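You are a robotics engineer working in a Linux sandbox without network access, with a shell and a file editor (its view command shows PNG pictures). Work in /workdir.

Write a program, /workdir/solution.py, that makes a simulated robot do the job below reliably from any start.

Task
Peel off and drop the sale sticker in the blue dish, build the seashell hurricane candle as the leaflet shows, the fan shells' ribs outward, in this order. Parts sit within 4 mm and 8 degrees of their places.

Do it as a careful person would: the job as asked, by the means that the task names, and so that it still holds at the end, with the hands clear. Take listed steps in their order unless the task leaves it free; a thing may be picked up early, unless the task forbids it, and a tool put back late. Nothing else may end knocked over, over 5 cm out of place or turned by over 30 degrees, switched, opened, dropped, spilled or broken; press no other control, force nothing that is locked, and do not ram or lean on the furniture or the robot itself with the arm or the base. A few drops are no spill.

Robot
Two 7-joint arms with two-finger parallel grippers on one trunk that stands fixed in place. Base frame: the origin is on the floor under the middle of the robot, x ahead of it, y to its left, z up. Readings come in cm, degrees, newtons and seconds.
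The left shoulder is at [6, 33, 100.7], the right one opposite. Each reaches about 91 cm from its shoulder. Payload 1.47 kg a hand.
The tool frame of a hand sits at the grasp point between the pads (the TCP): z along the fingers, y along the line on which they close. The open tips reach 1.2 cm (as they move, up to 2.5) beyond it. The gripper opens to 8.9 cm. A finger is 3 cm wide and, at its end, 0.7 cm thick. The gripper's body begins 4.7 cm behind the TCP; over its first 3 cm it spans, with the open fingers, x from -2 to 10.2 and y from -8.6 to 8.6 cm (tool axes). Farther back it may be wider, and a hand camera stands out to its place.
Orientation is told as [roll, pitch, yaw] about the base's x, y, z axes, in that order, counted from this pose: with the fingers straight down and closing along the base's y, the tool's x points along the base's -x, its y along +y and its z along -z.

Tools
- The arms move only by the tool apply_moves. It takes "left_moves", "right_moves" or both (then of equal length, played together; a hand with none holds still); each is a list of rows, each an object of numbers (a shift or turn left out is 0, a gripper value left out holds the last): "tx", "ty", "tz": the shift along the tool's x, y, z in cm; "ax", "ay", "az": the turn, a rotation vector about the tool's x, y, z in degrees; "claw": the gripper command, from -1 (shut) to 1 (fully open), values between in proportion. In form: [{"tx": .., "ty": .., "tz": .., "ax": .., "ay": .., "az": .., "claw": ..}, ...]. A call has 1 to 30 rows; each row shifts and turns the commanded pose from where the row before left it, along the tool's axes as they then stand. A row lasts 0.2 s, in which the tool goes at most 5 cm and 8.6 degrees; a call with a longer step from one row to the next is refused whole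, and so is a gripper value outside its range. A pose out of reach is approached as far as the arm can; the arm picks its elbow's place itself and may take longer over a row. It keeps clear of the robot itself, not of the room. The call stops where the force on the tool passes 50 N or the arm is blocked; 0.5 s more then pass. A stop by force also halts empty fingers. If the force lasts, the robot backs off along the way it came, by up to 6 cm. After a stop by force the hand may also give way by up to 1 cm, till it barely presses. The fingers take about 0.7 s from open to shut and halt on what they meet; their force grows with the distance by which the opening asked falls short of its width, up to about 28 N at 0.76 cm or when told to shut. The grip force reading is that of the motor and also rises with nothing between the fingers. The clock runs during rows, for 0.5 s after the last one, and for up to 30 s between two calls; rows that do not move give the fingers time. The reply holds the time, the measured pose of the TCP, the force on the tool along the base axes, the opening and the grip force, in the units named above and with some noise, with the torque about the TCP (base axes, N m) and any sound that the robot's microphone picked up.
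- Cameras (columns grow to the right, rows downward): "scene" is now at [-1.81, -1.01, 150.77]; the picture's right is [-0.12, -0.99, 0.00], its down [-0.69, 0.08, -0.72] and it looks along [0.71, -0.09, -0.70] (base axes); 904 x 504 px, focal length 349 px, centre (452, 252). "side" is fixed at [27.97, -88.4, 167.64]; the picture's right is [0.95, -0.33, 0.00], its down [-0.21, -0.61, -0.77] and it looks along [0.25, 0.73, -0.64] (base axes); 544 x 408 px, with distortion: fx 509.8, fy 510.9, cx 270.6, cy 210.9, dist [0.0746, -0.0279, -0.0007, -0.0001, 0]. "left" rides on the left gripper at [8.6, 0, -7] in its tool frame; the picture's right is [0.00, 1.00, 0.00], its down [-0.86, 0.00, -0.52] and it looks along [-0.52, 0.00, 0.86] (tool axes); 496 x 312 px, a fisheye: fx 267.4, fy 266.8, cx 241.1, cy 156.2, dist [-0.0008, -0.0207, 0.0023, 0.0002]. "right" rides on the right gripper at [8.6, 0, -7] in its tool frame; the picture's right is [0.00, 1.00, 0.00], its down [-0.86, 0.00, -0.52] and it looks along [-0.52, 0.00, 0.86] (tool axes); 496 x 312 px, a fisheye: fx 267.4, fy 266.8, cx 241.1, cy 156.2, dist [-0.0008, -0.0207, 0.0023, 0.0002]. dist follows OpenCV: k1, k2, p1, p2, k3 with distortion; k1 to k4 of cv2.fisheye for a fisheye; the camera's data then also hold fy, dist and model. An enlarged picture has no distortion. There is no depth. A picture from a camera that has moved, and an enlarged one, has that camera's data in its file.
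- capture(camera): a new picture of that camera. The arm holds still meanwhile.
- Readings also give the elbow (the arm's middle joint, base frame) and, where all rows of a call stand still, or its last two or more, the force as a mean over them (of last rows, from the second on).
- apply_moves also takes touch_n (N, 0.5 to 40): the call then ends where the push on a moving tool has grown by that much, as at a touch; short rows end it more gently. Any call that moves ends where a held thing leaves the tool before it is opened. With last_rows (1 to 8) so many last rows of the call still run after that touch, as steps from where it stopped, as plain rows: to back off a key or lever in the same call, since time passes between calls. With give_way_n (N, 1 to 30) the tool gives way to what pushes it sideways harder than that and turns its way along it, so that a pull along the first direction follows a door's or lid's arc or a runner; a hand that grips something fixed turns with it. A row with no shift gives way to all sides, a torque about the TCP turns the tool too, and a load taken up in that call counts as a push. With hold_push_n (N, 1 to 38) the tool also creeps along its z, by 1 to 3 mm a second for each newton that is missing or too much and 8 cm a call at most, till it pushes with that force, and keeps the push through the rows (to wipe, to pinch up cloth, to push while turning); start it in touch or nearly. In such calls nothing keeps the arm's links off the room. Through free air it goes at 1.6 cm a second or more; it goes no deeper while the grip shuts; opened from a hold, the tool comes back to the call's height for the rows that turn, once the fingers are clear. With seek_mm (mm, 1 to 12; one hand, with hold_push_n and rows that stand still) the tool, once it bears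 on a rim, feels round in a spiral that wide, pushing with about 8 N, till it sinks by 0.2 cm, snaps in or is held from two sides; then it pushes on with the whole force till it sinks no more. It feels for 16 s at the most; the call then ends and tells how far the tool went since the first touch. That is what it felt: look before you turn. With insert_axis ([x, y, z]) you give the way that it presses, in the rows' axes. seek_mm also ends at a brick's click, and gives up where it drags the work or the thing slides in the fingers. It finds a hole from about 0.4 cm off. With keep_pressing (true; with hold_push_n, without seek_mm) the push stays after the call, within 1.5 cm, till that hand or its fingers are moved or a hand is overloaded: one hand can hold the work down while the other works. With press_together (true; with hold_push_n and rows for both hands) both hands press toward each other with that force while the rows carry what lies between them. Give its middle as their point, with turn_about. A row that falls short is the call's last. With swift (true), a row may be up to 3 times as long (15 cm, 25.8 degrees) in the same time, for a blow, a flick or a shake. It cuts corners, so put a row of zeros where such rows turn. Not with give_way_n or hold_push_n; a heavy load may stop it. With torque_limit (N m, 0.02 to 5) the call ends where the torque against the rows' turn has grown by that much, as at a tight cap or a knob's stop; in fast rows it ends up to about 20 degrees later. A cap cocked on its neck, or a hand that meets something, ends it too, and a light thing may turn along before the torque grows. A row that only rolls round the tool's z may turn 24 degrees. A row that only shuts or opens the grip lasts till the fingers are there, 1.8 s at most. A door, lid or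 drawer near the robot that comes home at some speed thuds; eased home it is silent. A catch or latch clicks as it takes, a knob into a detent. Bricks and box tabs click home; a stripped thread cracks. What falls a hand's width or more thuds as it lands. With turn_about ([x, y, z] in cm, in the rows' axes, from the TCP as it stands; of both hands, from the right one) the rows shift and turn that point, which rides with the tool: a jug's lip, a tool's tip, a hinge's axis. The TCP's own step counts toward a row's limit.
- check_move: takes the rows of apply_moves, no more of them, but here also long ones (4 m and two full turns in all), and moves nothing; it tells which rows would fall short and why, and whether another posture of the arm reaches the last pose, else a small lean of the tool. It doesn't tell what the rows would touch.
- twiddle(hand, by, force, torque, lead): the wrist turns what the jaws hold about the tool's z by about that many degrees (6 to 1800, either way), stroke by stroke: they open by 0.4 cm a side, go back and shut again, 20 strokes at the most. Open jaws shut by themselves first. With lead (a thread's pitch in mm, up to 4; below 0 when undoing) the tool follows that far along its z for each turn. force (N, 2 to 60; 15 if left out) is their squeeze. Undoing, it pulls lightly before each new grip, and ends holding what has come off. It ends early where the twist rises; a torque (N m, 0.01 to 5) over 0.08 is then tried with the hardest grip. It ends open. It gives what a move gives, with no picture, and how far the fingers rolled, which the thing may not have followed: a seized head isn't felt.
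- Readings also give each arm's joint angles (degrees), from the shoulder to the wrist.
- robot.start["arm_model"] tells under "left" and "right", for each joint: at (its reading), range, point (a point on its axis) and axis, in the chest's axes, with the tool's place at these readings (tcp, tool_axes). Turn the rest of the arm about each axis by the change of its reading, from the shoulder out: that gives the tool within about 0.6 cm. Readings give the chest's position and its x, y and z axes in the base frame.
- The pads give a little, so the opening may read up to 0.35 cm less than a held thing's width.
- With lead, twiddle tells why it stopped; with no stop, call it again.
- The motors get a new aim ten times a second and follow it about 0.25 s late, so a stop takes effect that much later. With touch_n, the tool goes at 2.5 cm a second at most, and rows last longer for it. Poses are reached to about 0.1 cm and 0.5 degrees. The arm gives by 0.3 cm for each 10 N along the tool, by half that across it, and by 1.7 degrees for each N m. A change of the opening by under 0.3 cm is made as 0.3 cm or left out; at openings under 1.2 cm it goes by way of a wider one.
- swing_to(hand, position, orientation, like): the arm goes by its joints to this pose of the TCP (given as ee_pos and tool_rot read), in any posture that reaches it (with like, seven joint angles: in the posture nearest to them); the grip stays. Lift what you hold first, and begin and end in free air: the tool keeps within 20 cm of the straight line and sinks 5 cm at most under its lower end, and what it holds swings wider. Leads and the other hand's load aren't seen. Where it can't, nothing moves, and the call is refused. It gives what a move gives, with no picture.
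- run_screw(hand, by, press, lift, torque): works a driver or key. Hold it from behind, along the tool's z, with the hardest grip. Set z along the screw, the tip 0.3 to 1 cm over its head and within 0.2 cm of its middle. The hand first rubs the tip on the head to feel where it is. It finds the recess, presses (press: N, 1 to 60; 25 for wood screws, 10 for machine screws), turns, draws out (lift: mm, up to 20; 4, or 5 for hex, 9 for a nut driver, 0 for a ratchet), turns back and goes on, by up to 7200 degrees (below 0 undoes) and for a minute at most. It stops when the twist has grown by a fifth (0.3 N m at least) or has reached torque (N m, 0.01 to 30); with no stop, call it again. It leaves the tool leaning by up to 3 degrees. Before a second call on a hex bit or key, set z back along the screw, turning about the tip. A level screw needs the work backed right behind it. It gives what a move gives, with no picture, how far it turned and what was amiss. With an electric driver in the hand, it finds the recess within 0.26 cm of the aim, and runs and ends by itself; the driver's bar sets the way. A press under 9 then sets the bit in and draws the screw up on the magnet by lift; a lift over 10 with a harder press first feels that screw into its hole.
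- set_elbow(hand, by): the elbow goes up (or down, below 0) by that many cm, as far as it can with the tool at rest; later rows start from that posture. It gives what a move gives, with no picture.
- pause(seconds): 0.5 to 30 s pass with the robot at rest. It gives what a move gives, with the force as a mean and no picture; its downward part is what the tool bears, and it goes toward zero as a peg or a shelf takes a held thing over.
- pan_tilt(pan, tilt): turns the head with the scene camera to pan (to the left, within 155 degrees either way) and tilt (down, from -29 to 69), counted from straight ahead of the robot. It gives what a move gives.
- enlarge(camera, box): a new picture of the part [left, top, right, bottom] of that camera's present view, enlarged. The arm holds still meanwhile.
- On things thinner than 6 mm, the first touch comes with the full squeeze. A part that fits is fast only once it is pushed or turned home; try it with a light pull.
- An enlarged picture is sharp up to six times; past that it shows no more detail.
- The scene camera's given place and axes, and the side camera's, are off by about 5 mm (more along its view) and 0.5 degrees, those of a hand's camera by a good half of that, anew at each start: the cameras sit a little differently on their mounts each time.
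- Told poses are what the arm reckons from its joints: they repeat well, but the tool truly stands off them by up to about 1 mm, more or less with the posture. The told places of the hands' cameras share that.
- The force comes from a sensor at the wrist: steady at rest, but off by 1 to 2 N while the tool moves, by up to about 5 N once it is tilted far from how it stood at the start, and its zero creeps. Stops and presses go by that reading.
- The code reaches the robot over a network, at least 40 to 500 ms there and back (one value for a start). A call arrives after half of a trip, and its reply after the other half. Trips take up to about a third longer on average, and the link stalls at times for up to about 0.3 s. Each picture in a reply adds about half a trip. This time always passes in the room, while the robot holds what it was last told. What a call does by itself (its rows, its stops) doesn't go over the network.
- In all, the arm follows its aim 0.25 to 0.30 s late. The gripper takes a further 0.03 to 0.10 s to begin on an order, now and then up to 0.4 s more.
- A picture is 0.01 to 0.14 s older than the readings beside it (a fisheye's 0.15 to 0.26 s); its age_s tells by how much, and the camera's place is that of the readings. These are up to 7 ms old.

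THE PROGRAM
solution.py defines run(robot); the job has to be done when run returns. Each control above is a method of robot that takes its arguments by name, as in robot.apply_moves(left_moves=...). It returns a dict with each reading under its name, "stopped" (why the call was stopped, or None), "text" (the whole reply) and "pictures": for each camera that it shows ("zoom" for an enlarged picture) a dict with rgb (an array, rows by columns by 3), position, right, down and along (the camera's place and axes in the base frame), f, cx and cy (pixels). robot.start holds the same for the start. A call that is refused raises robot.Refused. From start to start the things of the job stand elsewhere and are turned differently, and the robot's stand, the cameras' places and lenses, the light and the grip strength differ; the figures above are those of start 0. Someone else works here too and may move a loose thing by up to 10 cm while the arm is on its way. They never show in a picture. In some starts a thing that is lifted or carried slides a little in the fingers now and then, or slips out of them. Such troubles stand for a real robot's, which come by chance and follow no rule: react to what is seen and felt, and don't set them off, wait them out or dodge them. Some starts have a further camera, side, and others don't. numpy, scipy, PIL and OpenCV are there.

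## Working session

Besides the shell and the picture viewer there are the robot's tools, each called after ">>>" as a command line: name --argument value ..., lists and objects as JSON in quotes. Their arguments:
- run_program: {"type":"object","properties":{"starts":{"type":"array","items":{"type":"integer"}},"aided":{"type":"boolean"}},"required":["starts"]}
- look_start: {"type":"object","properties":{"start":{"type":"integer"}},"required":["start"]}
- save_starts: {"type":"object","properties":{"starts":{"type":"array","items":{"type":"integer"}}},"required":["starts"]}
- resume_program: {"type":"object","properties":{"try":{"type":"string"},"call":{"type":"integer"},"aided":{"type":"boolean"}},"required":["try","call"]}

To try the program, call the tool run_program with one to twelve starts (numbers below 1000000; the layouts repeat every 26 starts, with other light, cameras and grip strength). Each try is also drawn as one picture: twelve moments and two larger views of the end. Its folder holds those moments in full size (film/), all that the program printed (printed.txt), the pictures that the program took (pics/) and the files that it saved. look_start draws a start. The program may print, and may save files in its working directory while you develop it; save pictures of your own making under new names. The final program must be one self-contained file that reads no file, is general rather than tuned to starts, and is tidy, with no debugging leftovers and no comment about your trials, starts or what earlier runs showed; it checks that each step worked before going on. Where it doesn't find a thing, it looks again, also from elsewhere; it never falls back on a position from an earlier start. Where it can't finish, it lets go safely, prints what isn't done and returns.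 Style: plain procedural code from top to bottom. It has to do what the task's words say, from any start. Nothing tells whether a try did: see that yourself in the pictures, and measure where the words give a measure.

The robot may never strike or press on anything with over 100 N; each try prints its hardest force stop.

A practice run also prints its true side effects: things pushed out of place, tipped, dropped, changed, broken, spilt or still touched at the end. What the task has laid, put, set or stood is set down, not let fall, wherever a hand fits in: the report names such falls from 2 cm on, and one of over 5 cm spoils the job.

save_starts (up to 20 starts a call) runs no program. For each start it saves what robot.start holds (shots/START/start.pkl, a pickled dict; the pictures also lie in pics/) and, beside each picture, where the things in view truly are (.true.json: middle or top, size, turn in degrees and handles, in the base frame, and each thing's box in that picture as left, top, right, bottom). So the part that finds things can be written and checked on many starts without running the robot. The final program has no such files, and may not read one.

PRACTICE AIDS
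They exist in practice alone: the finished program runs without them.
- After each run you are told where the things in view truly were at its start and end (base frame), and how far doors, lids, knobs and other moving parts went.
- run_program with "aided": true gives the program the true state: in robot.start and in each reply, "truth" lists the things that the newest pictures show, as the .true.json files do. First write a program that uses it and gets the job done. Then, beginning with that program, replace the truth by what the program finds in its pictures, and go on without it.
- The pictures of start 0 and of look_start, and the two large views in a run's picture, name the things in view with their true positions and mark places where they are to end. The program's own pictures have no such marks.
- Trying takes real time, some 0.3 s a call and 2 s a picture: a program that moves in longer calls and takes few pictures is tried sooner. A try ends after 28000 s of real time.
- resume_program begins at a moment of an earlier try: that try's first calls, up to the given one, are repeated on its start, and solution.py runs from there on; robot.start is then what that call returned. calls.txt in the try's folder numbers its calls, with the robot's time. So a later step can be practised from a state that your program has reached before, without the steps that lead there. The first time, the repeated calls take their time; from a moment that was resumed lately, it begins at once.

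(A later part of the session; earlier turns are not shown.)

```bash
cd /workdir; tail -n +17 runs/018_start0/log.txt | cut -c1-210
```

```text
 171   jaws right 6.8 -> 6.84 foot 92.30 err[0.16 0.   0.1 ] t1/0 F [-0.2, -0.6, 0.3]
 172 PICK call 107 left fan  [61.4 18.  94.8] tilt 0 -> 1 side 270 (0, 3.1, 0, 0.65, 0) cost -0.1
 181   sight fan 0.70 0.70 moved 0.25 err[ 0.04 -0.15  0.  ] t0/0 yaw3 #13
 185   sight fan 0.46 0.46 moved 0.03 err[ 0.06 -0.14  0.  ] t0/0 yaw5 #14
 187   jaws left 0 -> 0.76  F [-0.1, 0.2, 0.2]
 193   bed True 0.92 0.91 moved [-0.21  0.02 -0.01] err[-0.03  0.01  0.01] t0/0 yaw-0 #15
 197   bed True 0.87 0.79 moved [ 0.01 -0.01 -0.  ] err[-0.02 -0.    0.  ] t0/0 yaw-0 #16
 197   held 0.52 before err[-0.17  0.1  -0.  ] t0/1 yaw2 after err[-0.16  0.19  0.34] t3/1 yaw2 #17
 200    STOP stopped in row 8 (left hand): the force on the tool changed by as much as was asked; the c [([53.65, -1.11, 99.44], [-0.1, 0.3, 0.0])]
 202    SEEK None ["left joints allow a turn about the tool's z of: [170.0, -170.0]", 'the left tool went since the first touch: [0.04, 0.0, -0.01]']
 222   jaws left 2.2 -> 2.17 foot 93.05 err[-0.14 -0.18 -0.35] t0/3 yaw2 F [0.4, 0.4, 0.2]
 224   bed True 0.86 0.76 moved [ 0.26 -0.02 -0.  ] err[-0.06 -0.02  0.  ] t0/0 yaw-0 #18
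 226   in_place fan True 0.75 off [-0.09  0.02  0.03] tilt 2 seat err[-0.04 -0.12  0.  ] t0/0 yaw1 #19
 226 PICK call 138 left fan  [61.4  6.7 94.8] tilt 0 -> 2 side 90 (0, 3.1, 0, 0.65, 0) cost -1.0
 232   sight fan 0.70 0.70 moved 0.27 err[-0.    0.17  0.  ] t0/0 yaw1 #20
 236   sight fan 0.67 0.67 moved 0.53 err[0.03 0.69 0.  ] t0/0 yaw-1 #21
 242   sight fan 0.70 0.70 moved 0.08 err[0.01 0.61 0.  ] t0/0 yaw-2 #22
 243   jaws left 0 -> 0.68  F [-2.9, 0.3, 1.3]
 248   bed True 0.87 0.81 moved [ 0.02  0.02 -0.  ] err[-0.04  0.01 -0.  ] t0/0 yaw-0 #23
 252   bed True 0.81 0.72 moved [ 0.01 -0.03 -0.  ] err[-0.03 -0.03 -0.  ] t0/0 yaw-0 #24
 252   held 0.38 before err[-0.63  0.13  0.02] t0/8 yaw-7 after err[-0.38 -0.01  0.32] t3/8 yaw-7 #25
 255    STOP stopped in row 8 (left hand): the force on the tool changed by as much as was asked; the c [([49.11, -5.76, 99.47], [-0.1, 0.3, 0.5])]
 257    SEEK stopped in row 5 (left hand): it sank and bears again, or is held from two sides; the commanded pose is now the measured one ["left joints allow a turn about the tool's z of: [90.0, -260.0]", 'the 
 266   jaws left 2.2 -> 2.2 foot 93.62 err[ 0.04  0.44 -0.28] t1/13 yaw-9 F [0.0, 0.5, 0.3]
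 269   bed True 0.81 0.73 moved [ 0.25 -0.24 -0.  ] err[ 0.02  0.03 -0.01] t0/0 yaw1 #26
 270   in_place fan True 0.62 off [-0.06  0.04 -0.08] tilt 0 seat err[ 0.03  0.04 -0.01] t0/0 yaw1 #27
 270 PICK call 175 left fan  [61.4 23.6 94.8] tilt 0 -> 0 side 270 (0, 3.1, 0, 0.65, 0) cost -0.5
 278   sight fan 0.64 0.64 moved 0.40 err[ 0.13 -0.28  0.  ] t0/0 yaw4 #28
 283   sight fan 0.47 0.47 moved 0.16 err[ 0.12 -0.12  0.  ] t0/0 yaw4 #29
 284   jaws left 0 -> 0.72  F [-2.6, -0.1, 0.8]
 293   bed True 0.83 0.72 moved [ 0.06  0.   -0.  ] err[-0.02  0.03 -0.01] t0/0 yaw0 #30
 296   bed True 0.78 0.62 moved [-0.    0.01 -0.  ] err[-0.02  0.04 -0.01] t0/0 yaw0 #31
 296   held 0.35 before err[-0.22 -0.02  0.07] t0/3 yaw2 after err[ 0.06 -0.08  0.32] t2/3 yaw2 #32
 299    STOP stopped in row 9 (left hand): the force on the tool changed by as much as was asked; the c [([59.09, -5.75, 99.41], [0.6, 0.1, 0.7])]
 302    SEEK stopped in row 5 (left hand): it sank and bears again, or is held from two sides; the commanded pose is now the measured one ["left joints allow a turn about the tool's z of: [100.0, -240.0]", 'the
 306   jaws left 2.2 -> 2.24 foot 93.17 err[ 0.06 -0.09 -0.23] t0/4 yaw2 F [-0.4, 0.1, 0.1]
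 309   bed True 0.80 0.65 moved [-0.2  0.1  0. ] err[-0.02  0.04 -0.01] t0/0 yaw-0 #33
 310   in_place fan True 0.59 off [0.05 0.02 0.16] tilt 2 seat err[-0.13 -0.06 -0.01] t0/0 yaw1 #34
 310 PICK call 206 left fan  [61.4 12.3 94.8] tilt 0 -> 3 side 90 (0, 3.1, 0, 0.65, 0) cost -0.5
 316   sight fan 0.70 0.70 moved 0.23 err[-0.02  0.18  0.  ] t0/0 yaw-0 #35
 321   sight fan 0.70 0.70 moved 0.51 err[0.04 0.68 0.  ] t0/0 yaw-2 #36
 326   sight fan 0.76 0.76 moved 0.03 err[0.06 0.67 0.  ] t0/0 yaw-2 #37
 328   jaws left 0 -> 0.68  F [-3.8, 0.8, 1.9]
 335   bed True 0.80 0.64 moved [ 0.06 -0.    0.  ] err[-0.06  0.04 -0.01] t0/0 yaw-0 #38
 339   bed True 0.71 0.50 moved [ 0.01 -0.03 -0.  ] err[-0.05  0.01 -0.01] t0/0 yaw-0 #39
 339   held 0.39 before err[-0.67  0.12  0.04] t0/8 yaw-6 after err[-0.38  0.27  0.57] t0/8 yaw-6 #40
 342    STOP stopped in row 8 (left hand): the force on the tool changed by as much as was asked; the c [([54.35, -10.78, 99.57], [-0.4, 0.5, 1.1])]
 344    SEEK stopped in row 5 (left hand): it sank and bears again, or is held from two sides; the commanded pose is now the measured one ["left joints allow a turn about the tool's z of: [190.0, -150.0]", 'the
 358   jaws left 2.2 -> 2.2 foot 93.07 err[-0.45 -0.39 -0.63] t1/16 yaw-10 F [-0.5, 0.1, 0.0]
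 360   bed True 0.72 0.51 moved [-0.62  0.4  -0.  ] err[ 0.04  0.02 -0.01] t0/0 yaw1 #41
 362   in_place fan True 0.40 off [ 0.16 -0.34 -0.02] tilt 5 seat err[-0.07  0.43 -0.01] t0/10 yaw1 #42
 362 PICK call 243 left spiral  [51.9 14.  95. ] tilt 0 -> 4 side 60 (0, 2.75, 0, 0.8, 0) cost 0.1
 370   sight spiral 0.49 0.49 moved 0.18 err[0.05 0.06 0.  ] t0/0 #43
 375   sight spiral 0.54 0.54 moved 0.13 err[-0.01 -0.05  0.  ] t0/0 #44
 377   jaws left 0 -> 2.09  F [-0.3, 0.2, 0.7]
 383   bed True 0.73 0.55 moved [-0.01 -0.03  0.  ] err[ 0.02 -0.01 -0.01] t0/0 yaw0 #45
 387   bed True 0.60 0.38 moved [0.02 0.04 0.  ] err[ 0.04  0.03 -0.01] t0/0 yaw0 #46
 387   held 0.69 before err[-0.08 -0.09 -0.06] t0/1 after err[ 0.05 -0.07 -0.19] t2/1 #47
 390    STOP stopped in row 10 (left hand): the force on the tool changed by as much as was asked; the  [([56.07, -1.87, 97.84], [-0.2, 0.3, 0.8])]
 394   jaws left 3.2 -> 3.19 foot 93.55 err[ 0.02 -0.07  0.15] t0/1 F [-0.3, 0.2, 0.4]
 396   bed True 0.64 0.42 moved [-0.01 -0.03  0.  ] err[-0.07 -0.01 -0.  ] t0/0 yaw0 #48
 398   in_place spiral True 0.49 off [0.03 0.04 0.09] tilt 1 seat err[ 0.01 -0.03 -0.  ] t0/0 #49
 398 PICK call 273 left spiral  [50.7 19.4 95. ] tilt 0 -> 6 side 0 (0, 2.75, 0, 0.8, 0) cost 0.2
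 404   sight spiral 0.58 0.58 moved 0.12 err[-0.14 -0.03  0.  ] t0/0 #50
 409   sight spiral 0.75 0.75 moved 0.04 err[-0.1  -0.02  0.  ] t0/0 #51
 411   jaws left 0 -> 2.05  F [-0.3, -0.1, 0.4]
 416   bed True 0.72 0.50 moved [-0.01  0.03 -0.  ] err[-0.08  0.02 -0.  ] t0/0 yaw0 #52
 420   bed True 0.60 0.34 moved [-0.01 -0.    0.  ] err[-0.09  0.02 -0.  ] t0/0 yaw1 #53
 420   held 0.48 before err[-0.05 -0.    0.05] t0/5 after err[-0.12  0.04  0.16] t3/5 #54
 423    STOP stopped in row 7 (left hand): the force on the tool changed by as much as was asked; the c [([51.05, -9.64, 98.83], [-0.4, 0.5, 0.1])]
 425    SEEK stopped in row 5 (left hand): it sank and bears again, or is held from two sides; the commanded pose is now the measured one ["left joints allow a turn about the tool's z of: [170.0, -190.0]", 'the
 429   jaws left 3.2 -> 3.23 foot 93.23 err[-0.14  0.01 -0.17] t1/4 F [-0.4, 0.4, 0.4]
 432   bed True 0.61 0.34 moved [ 0.07 -0.16 -0.  ] err[-0.01 -0.04 -0.  ] t0/0 yaw1 #55
 433   in_place spiral True 0.54 off [ 0.04 -0.02  0.06] tilt 2 seat err[-0.01  0.03 -0.  ] t0/0 #56
 433 PICK call 303 left spiral  [54.7 29.1 93.8] tilt 0 -> 5 side 270 (0, 2.75, 0, 0.8, 0) cost 0.2
 440   sight spiral 0.63 0.63 moved 0.08 err[-0.01  0.02  0.  ] t0/0 #57
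 446   sight spiral 0.60 0.60 moved 0.04 err[-0.    0.06  0.  ] t0/0 #58
 448   jaws left 0 -> 2.09  F [0.0, 0.5, 0.3]
 454   bed True 0.62 0.44 moved [-0.02  0.05 -0.  ] err[-0.04  0.01 -0.  ] t0/0 yaw0 #59
 457   bed True 0.51 0.32 moved [ 0.01 -0.02  0.  ] err[-0.03 -0.02 -0.  ] t0/0 yaw1 #60
 457   held 0.62 before err[-0.04  0.02 -0.05] t0/0 after err[-0.15  0.05  0.14] t0/0 #61
 460    STOP stopped in row 9 (left hand): the force on the tool changed by as much as was asked; the c [([49.71, -3.66, 98.81], [-0.4, 0.2, -0.1])]
 462    SEEK None ["left joints allow a turn about the tool's z of: [80.0, -290.0]", 'the left tool went since the first touch: [-0.04, 0.04, 0.0]']
 482   jaws left 3.2 -> 3.19 foot 93.21 err[ 0.06  0.21 -0.19] t0/0 F [-0.6, 0.1, 0.4]
 484   bed True 0.54 0.33 moved [-0.09 -0.26  0.  ] err[-0.02  0.02 -0.  ] t0/0 yaw0 #62
 486   in_place spiral True 0.51 off [-0.04  0.08  0.1 ] tilt 1 seat err[-0.02 -0.05 -0.  ] t0/0 #63
 486 PICK call 334 left spiral  [68.2 13.8 93.8] tilt 0 -> 7 side 0 (0, 2.75, 0, 0.8, 0) cost 0.8
 493   sight spiral 0.65 0.65 moved 0.13 err[ 0.   -0.01  0.  ] t0/0 #64
 498   sight spiral 0.68 0.68 moved 0.08 err[-0.08 -0.02  0.  ] t0/0 #65
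 500   jaws left 0 -> 2.01  F [-0.4, 0.8, 0.3]
 506   bed True 0.62 0.36 moved [ 0.02 -0.   -0.  ] err[ 0.    0.02 -0.  ] t0/0 yaw-0 #66
 509   bed True 0.49 0.24 moved [0.03 0.01 0.  ] err[ 0.03  0.03 -0.  ] t0/0 yaw-0 #67
 509   held 0.42 before err[-0.01  0.01  0.03] t0/6 after err[-0.01  0.05  0.06] t3/6 #68
 512    STOP stopped in row 7 (left hand): the force on the tool changed by as much as was asked; the c [([57.43, -8.66, 98.64], [-0.3, 0.9, 0.2])]
 514    SEEK None ["left joints allow a turn about the tool's z of: [250.0, -100.0]", 'the left tool went since the first touch: [0.06, 0.01, -0.01]']
 534   jaws left 3.2 -> 3.23 foot 93.29 err[ 0.03 -0.09 -0.11] t0/5 F [-0.6, 0.4, 0.0]
 536   bed True 0.55 0.28 moved [-0.01  0.27 -0.  ] err[ 0.02 -0.   -0.01] t0/0 yaw-3 #69
 538   in_place spiral True 0.56 off [ 0.11  0.18 -0.01] tilt 1 seat err[-0.16 -0.21 -0.01] t0/0 #70
 538 PICK call 365 left glass  [ 46.3 -19.4  96.2] tilt 0 -> 8 side 15 (0, 5.4, 0, 0.7, 0) cost 3.7
 542   sight glass 0.61 0.61 moved 0.09 err[ 0.06 -0.05  0.  ] t0/0 #71
 547   sight glass 0.69 0.69 moved 0.06 err[ 0.04 -0.    0.  ] t0/0 #72
 549   jaws left 0 -> 5.59  F [-0.3, 0.3, 0.4]
 557   bed True 0.55 0.32 moved [-0.01 -0.   -0.  ] err[ 0.01 -0.   -0.01] t0/0 yaw-5 #73
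 559   held 0.65 before err[-0.02 -0.01 -0.04] t0/0 after err[-0.15  0.07  0.04] t1/0 #74
 563   bed True 0.49 0.25 moved [-0.  0.  0.] err[ 0.01  0.   -0.01] t0/0 yaw-6 #75
 563   held 0.67 before err[-0.13  0.09  0.03] t0/1 after err[-0.18  0.06  0.13] t1/1 #76
 566    STOP stopped in row 10 (left hand): the force on the tool changed by as much as was asked; the  [([53.71, -6.07, 100.21], [-0.5, 0.4, 0.6])]
 570   jaws left 6.8 -> 6.84 foot 93.24 err[-0.06  0.12 -0.16] t0/0 F [-0.4, 0.5, 0.3]
 572   bed True 0.45 0.18 moved [ 0.02 -0.05 -0.  ] err[ 0.03 -0.05 -0.01] t0/0 yaw-6 #77
 574   in_place glass True 0.70 off [ 0.05  0.1  -0.09] tilt 3 seat err[-0.07  0.05 -0.01] t0/0 #78
 574 PICK call 398 left candle  [46.7  8.  96. ] tilt 0 -> 9 side 0 (0, 6.8, 0, 0.85, 0) cost 1.8
 580   sight candle 0.41 0.40 moved 0.60 err[0.33 0.05 0.05] t0/0 #79
 585   sight candle 0.46 0.46 moved 0.54 err[-0.21  0.05  0.05] t0/0 #80
 590   sight candle 0.43 0.43 moved 0.06 err[-0.18 -0.    0.05] t0/0 #81
 592   jaws left 0 -> 4.48  F [-0.4, 0.4, 0.5]
 600   bed True 0.47 0.21 moved [-0.    0.05  0.  ] err[ 0.03 -0.   -0.01] t0/0 yaw-8 #82
 602   bed True 0.48 0.22 moved [-0.01  0.    0.  ] err[ 0.01 -0.   -0.01] t0/0 yaw-8 #83
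 602   held 0.62 before err[-0.15  0.03 -0.05] t0/0 after err[0.07 0.07 0.64] t1/0 #84
 610   jaws left 5.9 -> 5.89 foot 93.70 err[-0.04 -0.03 -0.65] t0/1 F [-0.2, 0.3, 0.3]
 612   bed True 0.45 0.20 moved [-0.01 -0.    0.  ] err[ 0.01 -0.   -0.01] t0/0 yaw-8 #85
 614   in_place candle True 0.54 off [-0.13 -0.1  -0.36] tilt 2 seat err[-0.19 -0.   -0.06] t0/0 #86
 614 PICK call 434 right chimney  [ 60.6 -40.9  99.8] tilt 9 -> 10 side 0 (-6.25, 10.6, 0, 1.4, 0) cost 0.2
 628   sight chimney 0.65 0.65 moved 0.03 err[0.05 0.05 0.05] t9/8 #87
 633   sight chimney 0.56 0.55 moved 0.16 err[ 0.2  -0.02 -0.01] t8/8 #88
 635   jaws right 0 -> 0.57  F [0.2, -0.7, 0.3]
 641   bed True 0.37 0.16 moved [ 0.15 -0.04 -0.  ] err[ 0.16 -0.04 -0.01] t0/0 yaw-7 #89
 644   held 0.53 before err[ 0.15 -0.25 -0.14] t0/1 after err[ 0.1  -0.2  -0.05] t2/1 #90
 648   bed True 0.34 0.13 moved [-0.03  0.01 -0.  ] err[ 0.12 -0.03 -0.01] t0/0 yaw-7 #91
 648   held 0.52 before err[ 0.18 -0.23 -0.02] t0/0 after err[ 0.09 -0.17  0.06] t0/0 #92
 652   bed True 0.31 0.09 moved [-0.06 -0.19 -0.  ] err[ 0.06 -0.23 -0.01] t0/0 yaw-6 #93
 652   held 0.57 before err[-0.03 -0.19  0.06] t0/1 after err[ 0.02 -0.14  0.03] t1/1 #94
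 655    STOP stopped in row 11 (right hand): the force on the tool changed by as much as was asked; the [([47.83, -8.38, 105.19], [1.5, 0.2, -2.6])]
 660   jaws right 2.6 -> 2.58 foot 93.40 err[ 0.09 -0.06 -0.1 ] t0/1 F [0.0, -0.8, -0.3]
 662   bed False 0.23 0.09 moved [0. 0. 0.] err[ 0.06 -0.23 -0.01] t0/0 yaw-6 #95
 663   in_place chimney True 0.61 off [-0.04  0.12  0.05] tilt 0 seat err[ 0.16 -0.13 -0.01] t0/0 #96
 668 END [] troubles 0 cpu 40
```

```bash
cd /workdir && for s in 5 6; do echo == $s; grep -v "  bed True" runs/018_start$s/log.txt | tail -n +14 | cut -c1-190 | sed 's/the force on the tool changed by as much as was asked//; s/left joints allow a turn about the tool.s z of//; s/the commanded pose is now the measured one//'; done
```

```text
== 5
 158   held 0.45 before err[-0.23 -0.04 -0.04] t0/9 after err[-0.1  -0.04 -0.04] t7/9 #11
 161   held 0.48 before err[-0.03 -0.06 -0.  ] t0/2 after err[ 0.08 -0.08 -0.08] t2/2 #12
 164    STOP stopped in row 5 (right hand): ; the  [([46.32, -19.94, 98.4], [0.2, -0.1, -0.1])]
 167   jaws right 6.8 -> 6.85 foot 92.28 err[ 0.07 -0.05  0.08] t0/0 F [0.1, 0.3, -0.3]
 168 PICK call 94 left fan  [61.4 12.2 94.8] tilt 0 -> 1 side 270 (0, 3.1, 0, 0.65, 0) cost -0.1
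 177   sight fan 0.76 0.76 moved 0.25 err[-0.04 -0.06  0.  ] t0/0 yaw0 #13
 182   sight fan 0.68 0.68 moved 0.28 err[ 0.05 -0.33  0.  ] t0/0 yaw2 #14
 183   jaws left 0 -> 0.77  F [0.5, -0.1, 0.4]
 193   held 0.50 before err[-0.34  0.07  0.08] t0/2 yaw2 after err[-0.11  0.12  0.51] t1/2 yaw2 #17
 200   jaws left 2.2 -> 2.18 foot 93.06 err[-0.07 -0.15 -0.44] t0/3 yaw2 F [0.4, 0.1, 0.4]
 204   in_place fan True 0.72 off [-0.14  0.04  0.05] tilt 3 seat err[ 0.04 -0.08  0.01] t0/0 yaw-0 #19
 204 PICK call 124 left fan  [61.4  6.6 94.8] tilt 0 -> 2 side 90 (0, 3.1, 0, 0.65, 0) cost -1.0
 210   sight fan 0.75 0.75 moved 0.39 err[-0.05  0.25  0.  ] t0/0 yaw-1 #20
 215   sight fan 0.76 0.76 moved 0.38 err[0.02 0.63 0.  ] t0/0 yaw-3 #21
 220   sight fan 0.69 0.69 moved 0.05 err[0.06 0.65 0.  ] t0/0 yaw-4 #22
 222   jaws left 0 -> 0.67  F [-3.6, 0.6, 0.6]
 231   held 0.38 before err[-0.77  0.17  0.03] t0/8 yaw-8 after err[-0.58  0.11  0.61] t3/8 yaw-8 #25
 234    STOP stopped in row 9 (left hand): ; the c [([48.97, -6.2, 99.5], [0.5, 0.1, 0.7])]
 236    SEEK stopped in row 5 (left hand): it sank and bears again, or is held from two sides;  [": [1
 254   jaws left 2.2 -> 2.21 foot 93.50 err[-0.19  0.64 -0.6 ] t0/18 yaw-11 F [0.4, -0.1, 0.3]
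 258   in_place fan False 0.67 off [-0.4  -0.06 -0.03] tilt 8 seat err[ 0.3   0.   -0.01] t0/8 yaw0 #27
 258 TROUBLE RuntimeError: the fan doesn't sit right ['run', 'step', 'transfer', 'place', 'check']
 283   in_place fan True 0.61 off [-0.03  0.07 -0.03] tilt 1 seat err[ 0.04 -0.14 -0.01] t0/0 yaw0 #29
 283   in_place fan True 0.51 off [-0.33 -0.06 -0.06] tilt 7 seat err[ 0.41  0.02 -0.01] t0/8 yaw0 #30
 317  search di 0.73 [48 20 93] ca 0.61 [44  9 96] ch 0.58 [ 60 -42 100] gl 0.69 [ 46 -20  96] fa 0.44 [61 23 95] fa 0.44 [61 18 95] sp 0.63 [ 58 -20  95] sp 0.50 [68 13 94] sp 0.50 [51  8 9
 317 PICK call 192 left fan  [61.3 23.5 94.8] tilt 0 -> 0 side 270 (0, 3.1, 0, 0.65, 0) cost -0.3
 339   sight fan 0.72 0.72 moved 0.26 err[ 0.06 -0.26  0.  ] t0/0 yaw1 #35
 343   sight fan 0.70 0.70 moved 0.50 err[ 0.12 -0.75  0.  ] t0/0 yaw3 #36
 349   sight fan 0.65 0.65 moved 0.01 err[ 0.13 -0.75  0.  ] t0/0 yaw4 #37
 350   jaws left 0 -> 0.64  F [-2.4, -0.3, 0.8]
 363   held 0.39 before err[-0.64 -0.07  0.04] t0/10 yaw8 after err[-0.52 -0.15  0.92] t2/10 yaw8 #40
 366    STOP stopped in row 9 (left hand): ; the c [([59.08, -6.27, 99.52], [0.4, 0.0, 1.0])]
 370   jaws left 2.2 -> 2.21 foot 93.67 err[ 0.11  0.54 -0.93] t0/11 yaw9 F [0.7, -0.4, 0.5]
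 374   in_place fan True 0.25 off [-0.11  0.21  0.23] tilt 3 seat err[-2.32  0.61  0.98] t0/103 yaw-15 #42
 374 PICK call 228 left fan  [61.3 17.9 94.8] tilt 0 -> 3 side 90 (0, 3.1, 0, 0.65, 0) cost -0.2
 379   sight fan 0.78 0.78 moved 0.38 err[0.02 0.29 0.  ] t0/0 yaw-2 #43
 384   sight fan 0.74 0.74 moved 0.43 err[0.09 0.71 0.  ] t0/0 yaw-3 #44
 389   sight fan 0.72 0.72 moved 0.04 err[0.08 0.67 0.  ] t0/0 yaw-4 #45
 391   jaws left 0 -> 0.64  F [-3.0, 0.0, 0.9]
 401   held 0.37 before err[-0.76  0.16  0.06] t0/10 yaw-9 after err[-0.61  0.29  0.9 ] t2/10 yaw-9 #48
 404    STOP stopped in row 10 (left hand): ; the  [([54.68, -11.48, 99.47], [0.2, -0.2, 0.5])]
 408   jaws left 2.2 -> 2.21 foot 93.70 err[-0.51 -0.41 -0.9 ] t0/10 yaw-9 F [0.4, 0.2, 0.0]
 412   in_place fan True 0.34 off [-0.26  0.03  0.18] tilt 3 seat err[-2.42  4.83  2.87] t0/83 yaw-0 #50
 412 PICK call 264 left spiral  [68.1 13.4 93.8] tilt 0 -> 4 side 60 (0, 2.75, 0, 0.8, 0) cost 0.1
 420   sight spiral 0.67 0.67 moved 0.07 err[ 0.   -0.09  0.  ] t0/0 #51
 425   sight spiral None 0.65  err[ 0.   -0.09  0.  ] t0/0 #52
 425 TROUBLE RuntimeError: the spiral isn't where it was ['run', 'step', 'transfer', 'pick', 'check']
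 448   in_place fan True 0.61 off [ 0.    0.08 -0.08] tilt 0 seat err[ 0.02 -0.13 -0.01] t0/0 yaw-0 #54
 448   in_place fan True 0.47 off [-0.35 -0.1  -0.1 ] tilt 7 seat err[ 0.44 -0.02 -0.01] t0/10 yaw-0 #55
 448   in_place fan True 0.20 off [-0.19  0.02 -0.05] tilt 5 seat err[-2.28  0.59  0.99] t0/103 yaw-14 #56
 448   in_place fan True 0.24 off [-0.16  0.02 -0.13] tilt 4 seat err[-2.37  4.79  2.89] t0/83 yaw-0 #57
 481  search di 0.74 [48 20 93] ca 0.63 [45  9 96] ch 0.58 [ 60 -42 100] gl 0.68 [ 46 -19  96] sp 0.58 [ 58 -20  95] sp 0.50 [68 13 94] sp 0.48 [52  8 95] sp 0.41 [62 28 94] [1, 2, 0, 3]
 481 PICK call 305 left spiral  [68.1 13.4 93.8] tilt 0 -> 4 side 90 (0, 2.75, 0, 0.8, 0) cost 0.1
 506   sight spiral 0.60 0.60 moved 0.06 err[-0.03 -0.08  0.  ] t0/0 #62
 511   sight spiral None 0.65  err[-0.03 -0.08  0.  ] t0/0 #63
 511 TROUBLE RuntimeError: the spiral isn't where it was ['run', 'step', 'transfer', 'pick', 'check']
 517 END ['spiral', 'spiral', 'spiral', 'spiral', 'glass', 'candle', 'chimney'] troubles 99 cpu 52
== 6
 142   held 0.58 before err[-0.04 -0.06  0.01] t0/1 after err[ 0.01 -0.12 -0.02] t1/1 #12
 144    STOP stopped in row 5 (right hand): ; the  [([46.14, -14.76, 98.4], [0.2, 0.4, 0.2])]
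 146   jaws right 6.8 -> 6.83 foot 92.24 err[ 0.05 -0.04  0.04] t0/1 F [0.0, 0.3, 0.0]
 148 PICK call 91 left fan  [61.2 17.3 94.8] tilt 0 -> 0 side 270 (0, 3.1, 0, 0.65, 0) cost -0.2
 156   sight fan 0.70 0.70 moved 0.11 err[ 0.01 -0.11  0.  ] t0/0 yaw1 #13
 160   sight fan 0.63 0.63 moved 0.57 err[ 0.08 -0.68  0.  ] t0/0 yaw2 #14
 165   sight fan 0.66 0.66 moved 0.05 err[ 0.07 -0.63  0.  ] t0/0 yaw2 #15
 166   jaws left 0 -> 0.67  F [-3.2, -0.2, 1.2]
 178   held 0.21 before err[-0.72 -0.1   0.  ] t0/9 yaw6 after err[-0.54 -0.25  0.46] t2/9 yaw6 #18
 180    STOP stopped in row 8 (left hand): ; the c [([58.46, -0.97, 99.53], [-0.2, -0.4, 0.5])]
 182    SEEK stopped in row 5 (left hand): it sank and bears again, or is held from two sides;  [": [1
 197   jaws left 2.2 -> 2.21 foot 93.20 err[ 0.41  0.56 -0.5 ] t0/16 yaw10 F [0.1, -0.3, 0.5]
 201   in_place fan False 0.53 off [ 0.33 -0.13 -0.08] tilt 8 seat err[-0.31  0.15 -0.03] t0/9 yaw0 #20
 201 TROUBLE RuntimeError: the fan doesn't sit right ['run', 'step', 'transfer', 'place', 'check']
 224   in_place fan True 0.52 off [ 0.21 -0.12  0.11] tilt 1 seat err[-0.34  0.13 -0.01] t0/9 yaw0 #22
 256  search di 0.78 [46 29 93] ca 0.62 [47 13 96] ch 0.60 [ 61 -35 100] gl 0.73 [ 46 -14  96] fa 0.53 [61 12 95] fa 0.49 [61 29 95] fa 0.48 [61 23 95] sp 0.56 [45 19 95] sp 0.52 [55 29 95] 
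 256 PICK call 159 left fan  [61.3 11.7 94.8] tilt 0 -> 1 side 270 (0, 3.1, 0, 0.65, 0) cost -0.9
 277   sight fan 0.60 0.60 moved 0.09 err[ 0.   -0.08  0.  ] t0/0 yaw1 #27
 281   sight fan 0.43 0.43 moved 0.03 err[ 0.03 -0.06  0.  ] t0/0 yaw1 #28
 283   jaws left 0 -> 0.76  F [0.2, -0.5, 0.3]
 293   held 0.34 before err[-0.06 -0.02  0.08] t0/1 yaw-0 after err[0.27 0.09 0.26] t1/1 yaw-0 #31
 295    STOP stopped in row 8 (left hand): ; the c [([53.42, 3.76, 99.32], [0.3, -0.2, 0.1])]
 297    SEEK None [": [190.0, -190.0]", 'the left tool went since the first touch: [-0.01, -0.01, -0.02]']
 317   jaws left 2.2 -> 2.16 foot 93.23 err[ 0.24 -0.16 -0.17] t0/2 yaw0 F [0.1, -0.3, 0.3]
 320   in_place fan True 0.52 off [ 0.02  0.09 -0.02] tilt 2 seat err[ 0.01 -0.08 -0.02] t0/0 yaw-0 #33
 320 PICK call 190 left fan  [61.3 28.5 94.8] tilt 0 -> 3 side 90 (0, 3.1, 0, 0.65, 0) cost -0.9
 325   sight fan 0.53 0.53 moved 0.07 err[ 0.06 -0.01  0.  ] t0/0 yaw-3 #34
 329   sight fan 0.34 0.22 moved 0.04 err[0.08 0.03 0.  ] t0/0 yaw-4 #35
 331   jaws left 0 -> 0.76  F [0.3, -0.4, 0.5]
 341   held 0.27 before err[-0.03 -0.06  0.  ] t0/2 yaw-2 after err[-0.06 -0.02  0.98] t2/2 yaw-2 #38
 348   jaws left 2.2 -> 2.16 foot 93.09 err[-0.02  0.1  -1.01] t0/3 yaw-1 F [0.2, -0.3, 0.3]
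 351   in_place fan True 0.55 off [-0.09 -0.1  -0.12] tilt 3 seat err[ 0.01  0.13 -0.03] t0/0 yaw-0 #40
 351 PICK call 220 left fan  [61.3 22.9 94.8] tilt 0 -> 2 side 90 (0, 3.1, 0, 0.65, 0) cost -0.8
 356   sight fan 0.55 0.55 moved 0.06 err[ 0.05 -0.02  0.  ] t0/0 yaw-3 #41
 360   sight fan 0.35 0.35 moved 1.01 err[ 0.11 -0.18  1.  ] t0/0 yaw-6 #42
 362 PICK call 231 left fan  [61.4 22.7 95.8] tilt 0 -> 2 side 90 (0, 3.1, 0, 0.65, 0) cost -0.8
 365   sight fan 0.31 0.30 moved 0.10 err[ 0.   -0.19  1.  ] t0/0 yaw-6 #43
 369   sight fan 0.33 0.33 moved 0.13 err[ 0.12 -0.14  1.  ] t0/0 yaw-8 #44
 371   jaws left 0 -> 0.59  F [3.0, -0.7, 0.5]
 372 TROUBLE RuntimeError: the fan didn't come up: None ['run', 'step', 'transfer', 'pick', 'check']
 394   in_place fan True 0.50 off [ 0.2  -0.12  0.17] tilt 2 seat err[-0.33  0.13 -0.01] t0/10 yaw0 #46
 394   in_place fan True 0.53 off [0.05 0.17 0.06] tilt 3 seat err[ 0.01 -0.19 -0.01] t0/0 yaw-1 #47
 394   in_place fan True 0.47 off [-0.06 -0.11  0.05] tilt 3 seat err[-0.01  0.17 -0.01] t0/0 yaw0 #48
 412    HEARD ['heard: thud, thud']
 426  search di 0.79 [45 29 93] ca 0.63 [46 13 96] ch 0.61 [ 61 -35 100] gl 0.72 [ 46 -14  96] sp 0.56 [45 19 95] sp 0.51 [55 29 95] sp 0.43 [70 16 94] sp 0.40 [69 22 94] [0, 1, 3]
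 456  search [0, 1, 3]
 474  search [0, 1, 3]
 500  search [0, 1, 3]
 519  search [0, 1, 3]
 537  search [0, 1, 3]
 553  search [0, 1, 3]
 571  search [0, 1, 3]
 588 TROUBLE RuntimeError: the right hand stopped on its way: the arm fell short ['run', 'step', 'survey', 'look_from', 'travel', 'go', 'check']
 596 END ['fan', 'spiral', 'spiral', 'spiral', 'spiral', 'glass', 'candle', 'chimney'] troubles 99 cpu 50
```

```bash
cd /workdir && for s in 3; do echo == $s; grep -v "  bed True" runs/018_start$s/log.txt | tail -n +50 | cut -c1-190 | sed 's/the force on the tool changed by as much as was asked//; s/left joints allow a turn about the tool.s z of//; s/the commanded pose is now the measured one//'; done; python -c "
import cv2,numpy as np
ims=[cv2.imread('runs/018_start%s.jpg'%n) for n in ('0/d017_held','6/d038_held','0/d054_held','0/d068_held')]
ims=[np.pad(i,((0,0),(0,992-i.shape[1]),(0,0))) for i in ims]
cv2.imwrite('v/a.png',np.vstack([np.hstack(ims[:2]),np.hstack(ims[2:])]))"
```

```text
== 3
 354   jaws left 2.2 -> 2.17 foot 93.37 err[-0.21 -0.14 -0.13] t0/3 yaw-0 F [0.2, 0.0, 0.6]
 358   in_place fan True 0.59 off [ 0.04  0.02 -0.05] tilt 2 seat err[-0.13 -0.17  0.03] t0/0 yaw-0 #42
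 358 PICK call 224 left spiral  [58.8 29.8 93.8] tilt 0 -> 4 side 270 (0, 2.75, 0, 0.8, 0) cost 0.1
 366   sight spiral 0.54 0.54 moved 0.02 err[ 0.06 -0.07  0.  ] t0/0 #43
 371   sight spiral 0.54 0.54 moved 0.04 err[ 0.04 -0.03  0.  ] t0/0 #44
 373   jaws left 0 -> 2.03  F [0.1, -0.1, 0.9]
 383   held 0.46 before err[ 0.01  0.12 -0.05] t0/0 after err[ 0.08  0.12 -0.09] t1/0 #47
 386    STOP stopped in row 7 (left hand): ; the c [([56.94, -3.18, 98.7], [-0.1, 0.3, 0.3])]
 388    SEEK None [": [150.0, -210.0]", 'the left tool went since the first touch: [0.01, 0.06, -0.01]']
 408   jaws left 3.2 -> 3.15 foot 93.45 err[-0.11 -0.1   0.05] t1/0 F [0.2, 0.5, 0.8]
 412   in_place spiral True 0.38 off [-0.09  0.2   0.09] tilt 1 seat err[-0.04 -0.29  0.04] t0/0 #49
 412 PICK call 254 left spiral  [51.9  9.2 95. ] tilt 0 -> 5 side 0 (0, 2.75, 0, 0.8, 0) cost 0.2
 419   sight spiral 0.48 0.48 moved 0.16 err[-0.06 -0.16  0.  ] t0/0 #50
 425   sight spiral 0.52 0.52 moved 0.09 err[-0.14 -0.13  0.  ] t0/0 #51
 427   jaws left 0 -> 2.06  F [0.2, 0.1, 0.6]
 438   held 0.49 before err[-0.02 -0.04 -0.06] t0/1 after err[ 0.01 -0.05 -0.02] t1/1 #54
 442    STOP stopped in row 10 (left hand): ; the  [([50.49, -3.15, 97.89], [0.4, 0.5, 1.2])]
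 446   jaws left 3.2 -> 3.18 foot 93.37 err[ 0.08 -0.09 -0.03] t0/1 F [0.4, 0.4, 0.8]
 450   in_place spiral True 0.47 off [0.05 0.06 0.06] tilt 1 seat err[-0.09 -0.12  0.04] t0/0 #56
 450 PICK call 284 left spiral  [66.1 12.2 93.8] tilt 0 -> 6 side 0 (0, 2.75, 0, 0.8, 0) cost 0.2
 458   sight spiral 0.39 0.39 moved 0.07 err[-0.07 -0.17  0.  ] t0/0 #57
 463   sight spiral 0.55 0.55 moved 0.02 err[-0.09 -0.19  0.  ] t0/0 #58
 465   jaws left 0 -> 2.03  F [0.3, 0.0, 0.7]
 475   held 0.45 before err[-0.05  0.14  0.01] t0/1 after err[ 0.03  0.16 -0.09] t1/1 #61
 478    STOP stopped in row 10 (left hand): ; the  [([50.21, -9.77, 97.76], [0.0, 0.7, 1.4])]
 482   jaws left 3.2 -> 3.15 foot 93.49 err[-0.1  -0.15  0.09] t0/1 F [0.3, 0.6, 0.8]
 486   in_place spiral True 0.48 off [-0.05  0.11  0.13] tilt 0 seat err[-0.1  -0.16  0.04] t0/0 #63
 486 PICK call 313 left spiral  [71.3 12.1 93.8] tilt 0 -> 7 side 0 (0, 2.75, 0, 0.8, -12) cost 3.4
 492   sight spiral 0.46 0.46 moved 0.21 err[-0.06 -0.24  0.  ] t0/0 #64
 497   sight spiral 0.53 0.53 moved 0.03 err[-0.08 -0.22  0.  ] t0/0 #65
 499   jaws left 0 -> 1.96  F [-0.3, 0.1, 0.9]
 509   held 0.51 before err[-0.32  0.08 -0.04] t0/1 after err[-0.22  0.11 -0.1 ] t1/1 #68
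 512    STOP stopped in row 11 (left hand): ; the  [([56.46, -10.07, 97.76], [0.4, 0.4, 1.5])]
 516   jaws left 3.2 -> 3.25 foot 93.44 err[-0.08 -0.24  0.04] t0/1 F [0.1, 0.5, 0.8]
 520   in_place spiral True 0.55 off [0.11 0.1  0.02] tilt 4 seat err[-0.24 -0.37  0.03] t0/0 #70
 520 PICK call 343 right glass  [ 50.6 -21.1  96.2] tilt 0 -> 8 side 0 (0, 5.4, 0, 0.7, 0) cost 3.8
 532   sight glass None 0.13  err[-2.66  6.35  0.  ] t0/0 #71
 532 TROUBLE RuntimeError: the glass isn't where it was ['run', 'step', 'transfer', 'pick', 'check']
 562   in_place fan True 0.31 off [ 0.25 -0.03  0.24] tilt 4 seat err[-0.9  -2.51  1.1 ] t0/102 yaw-8 #73
 562   in_place fan True 0.59 off [-0.03 -0.06  0.08] tilt 1 seat err[ 0.19  0.01 -0.  ] t0/0 yaw-0 #74
 562   in_place fan True 0.46 off [ 0.07 -0.12  0.13] tilt 1 seat err[-0.02 -0.   -0.  ] t0/0 yaw-0 #75
 562   in_place fan True 0.41 off [ 0.05 -0.02  0.04] tilt 2 seat err[-0.01 -0.01 -0.  ] t0/0 yaw-0 #76
 562   in_place spiral True 0.51 off [0.02 0.07 0.03] tilt 1 seat err[ 0.12 -0.13 -0.  ] t0/0 #77
 562   in_place spiral True 0.57 off [ 0.04 -0.05  0.07] tilt 3 seat err[ 0.12  0.03 -0.  ] t0/0 #78
 562   in_place spiral True 0.52 off [ 0.03 -0.09  0.04] tilt 3 seat err[ 0.06  0.02 -0.  ] t0/0 #79
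 562   in_place spiral True 0.49 off [0.02 0.06 0.08] tilt 2 seat err[ 0.06 -0.13 -0.  ] t0/0 #80
 596  search di 0.74 [46 20 93] ca 0.70 [47  8 96] ch 0.60 [ 60 -39 100] gl 0.68 [ 53 -28  96] [1, 2, 3, 0, 4, 5, 6, 7]
 596 PICK call 387 right glass  [ 53.5 -27.5  96.2] tilt 0 -> 8 side 90 (0, 5.4, 0, 0.7, 0) cost 3.8
 621   sight glass 0.62 0.62 moved 0.12 err[ 0.1  -0.04  0.  ] t0/0 #85
 625   sight glass 0.57 0.57 moved 0.04 err[ 0.06 -0.03  0.  ] t0/0 #86
 628   jaws right 0 -> 5.53  F [0.2, 0.4, -0.1]
 635   held 0.58 before err[-0.02  0.06 -0.08] t0/0 after err[-0.06  0.07 -0.08] t1/0 #88
 640   held 0.59 before err[-0.02  0.07 -0.01] t0/1 after err[-0.03  0.09 -0.01] t0/1 #90
 643    STOP stopped in row 8 (right hand): ; the  [([53.56, -6.41, 101.04], [0.8, 0.1, -1.4])]
 645    SEEK None ["right joints allow a turn about the tool's z of: [220.0, -150.0]", 'the right tool went since the first touch: [-0.03, -0.09, -0.06]']
 665   jaws right 6.8 -> 6.83 foot 93.42 err[-0.   -0.03  0.02] t0/0 F [0.6, 0.1, -0.2]
 669   in_place glass True 0.66 off [-0.   -0.06  0.02] tilt 1 seat err[ 0.02  0.02 -0.01] t0/0 #92
 669 PICK call 423 right candle  [46.8  8.  96. ] tilt 0 -> 9 side 300 (0, 6.8, 0, 0.85, 0) cost 1.2
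 677   sight candle 0.44 0.37 moved 0.30 err[ 0.09 -0.14  0.05] t0/0 #93
 682   sight candle 0.36 0.36 moved 0.19 err[ 0.18 -0.3   0.05] t0/0 #94
 684   jaws right 0 -> 4.44  F [0.4, 0.2, -0.1]
 687 TROUBLE RuntimeError: the right hand stopped on its way: the arm fell short ['run', 'step', 'transfer', 'place', 'aim_at', 'travel', 'go', 'check']
 688    STOP stopped in row 15 (right hand): ; the [([47.2, 7.79, 100.45], [0.5, 0.5, 0.1])]
 693   jaws right 5.9 -> 5.88 foot 92.20 err[ 0.24 -0.3  -0.05] t0/0 F [0.5, 0.3, -0.1]
 696 TROUBLE RuntimeError: the right hand stopped on its way: the arm fell short ['run', 'step', 'survey', 'park', 'travel', 'go', 'check']
 698 END ['candle', 'chimney'] troubles 99 cpu 68
```

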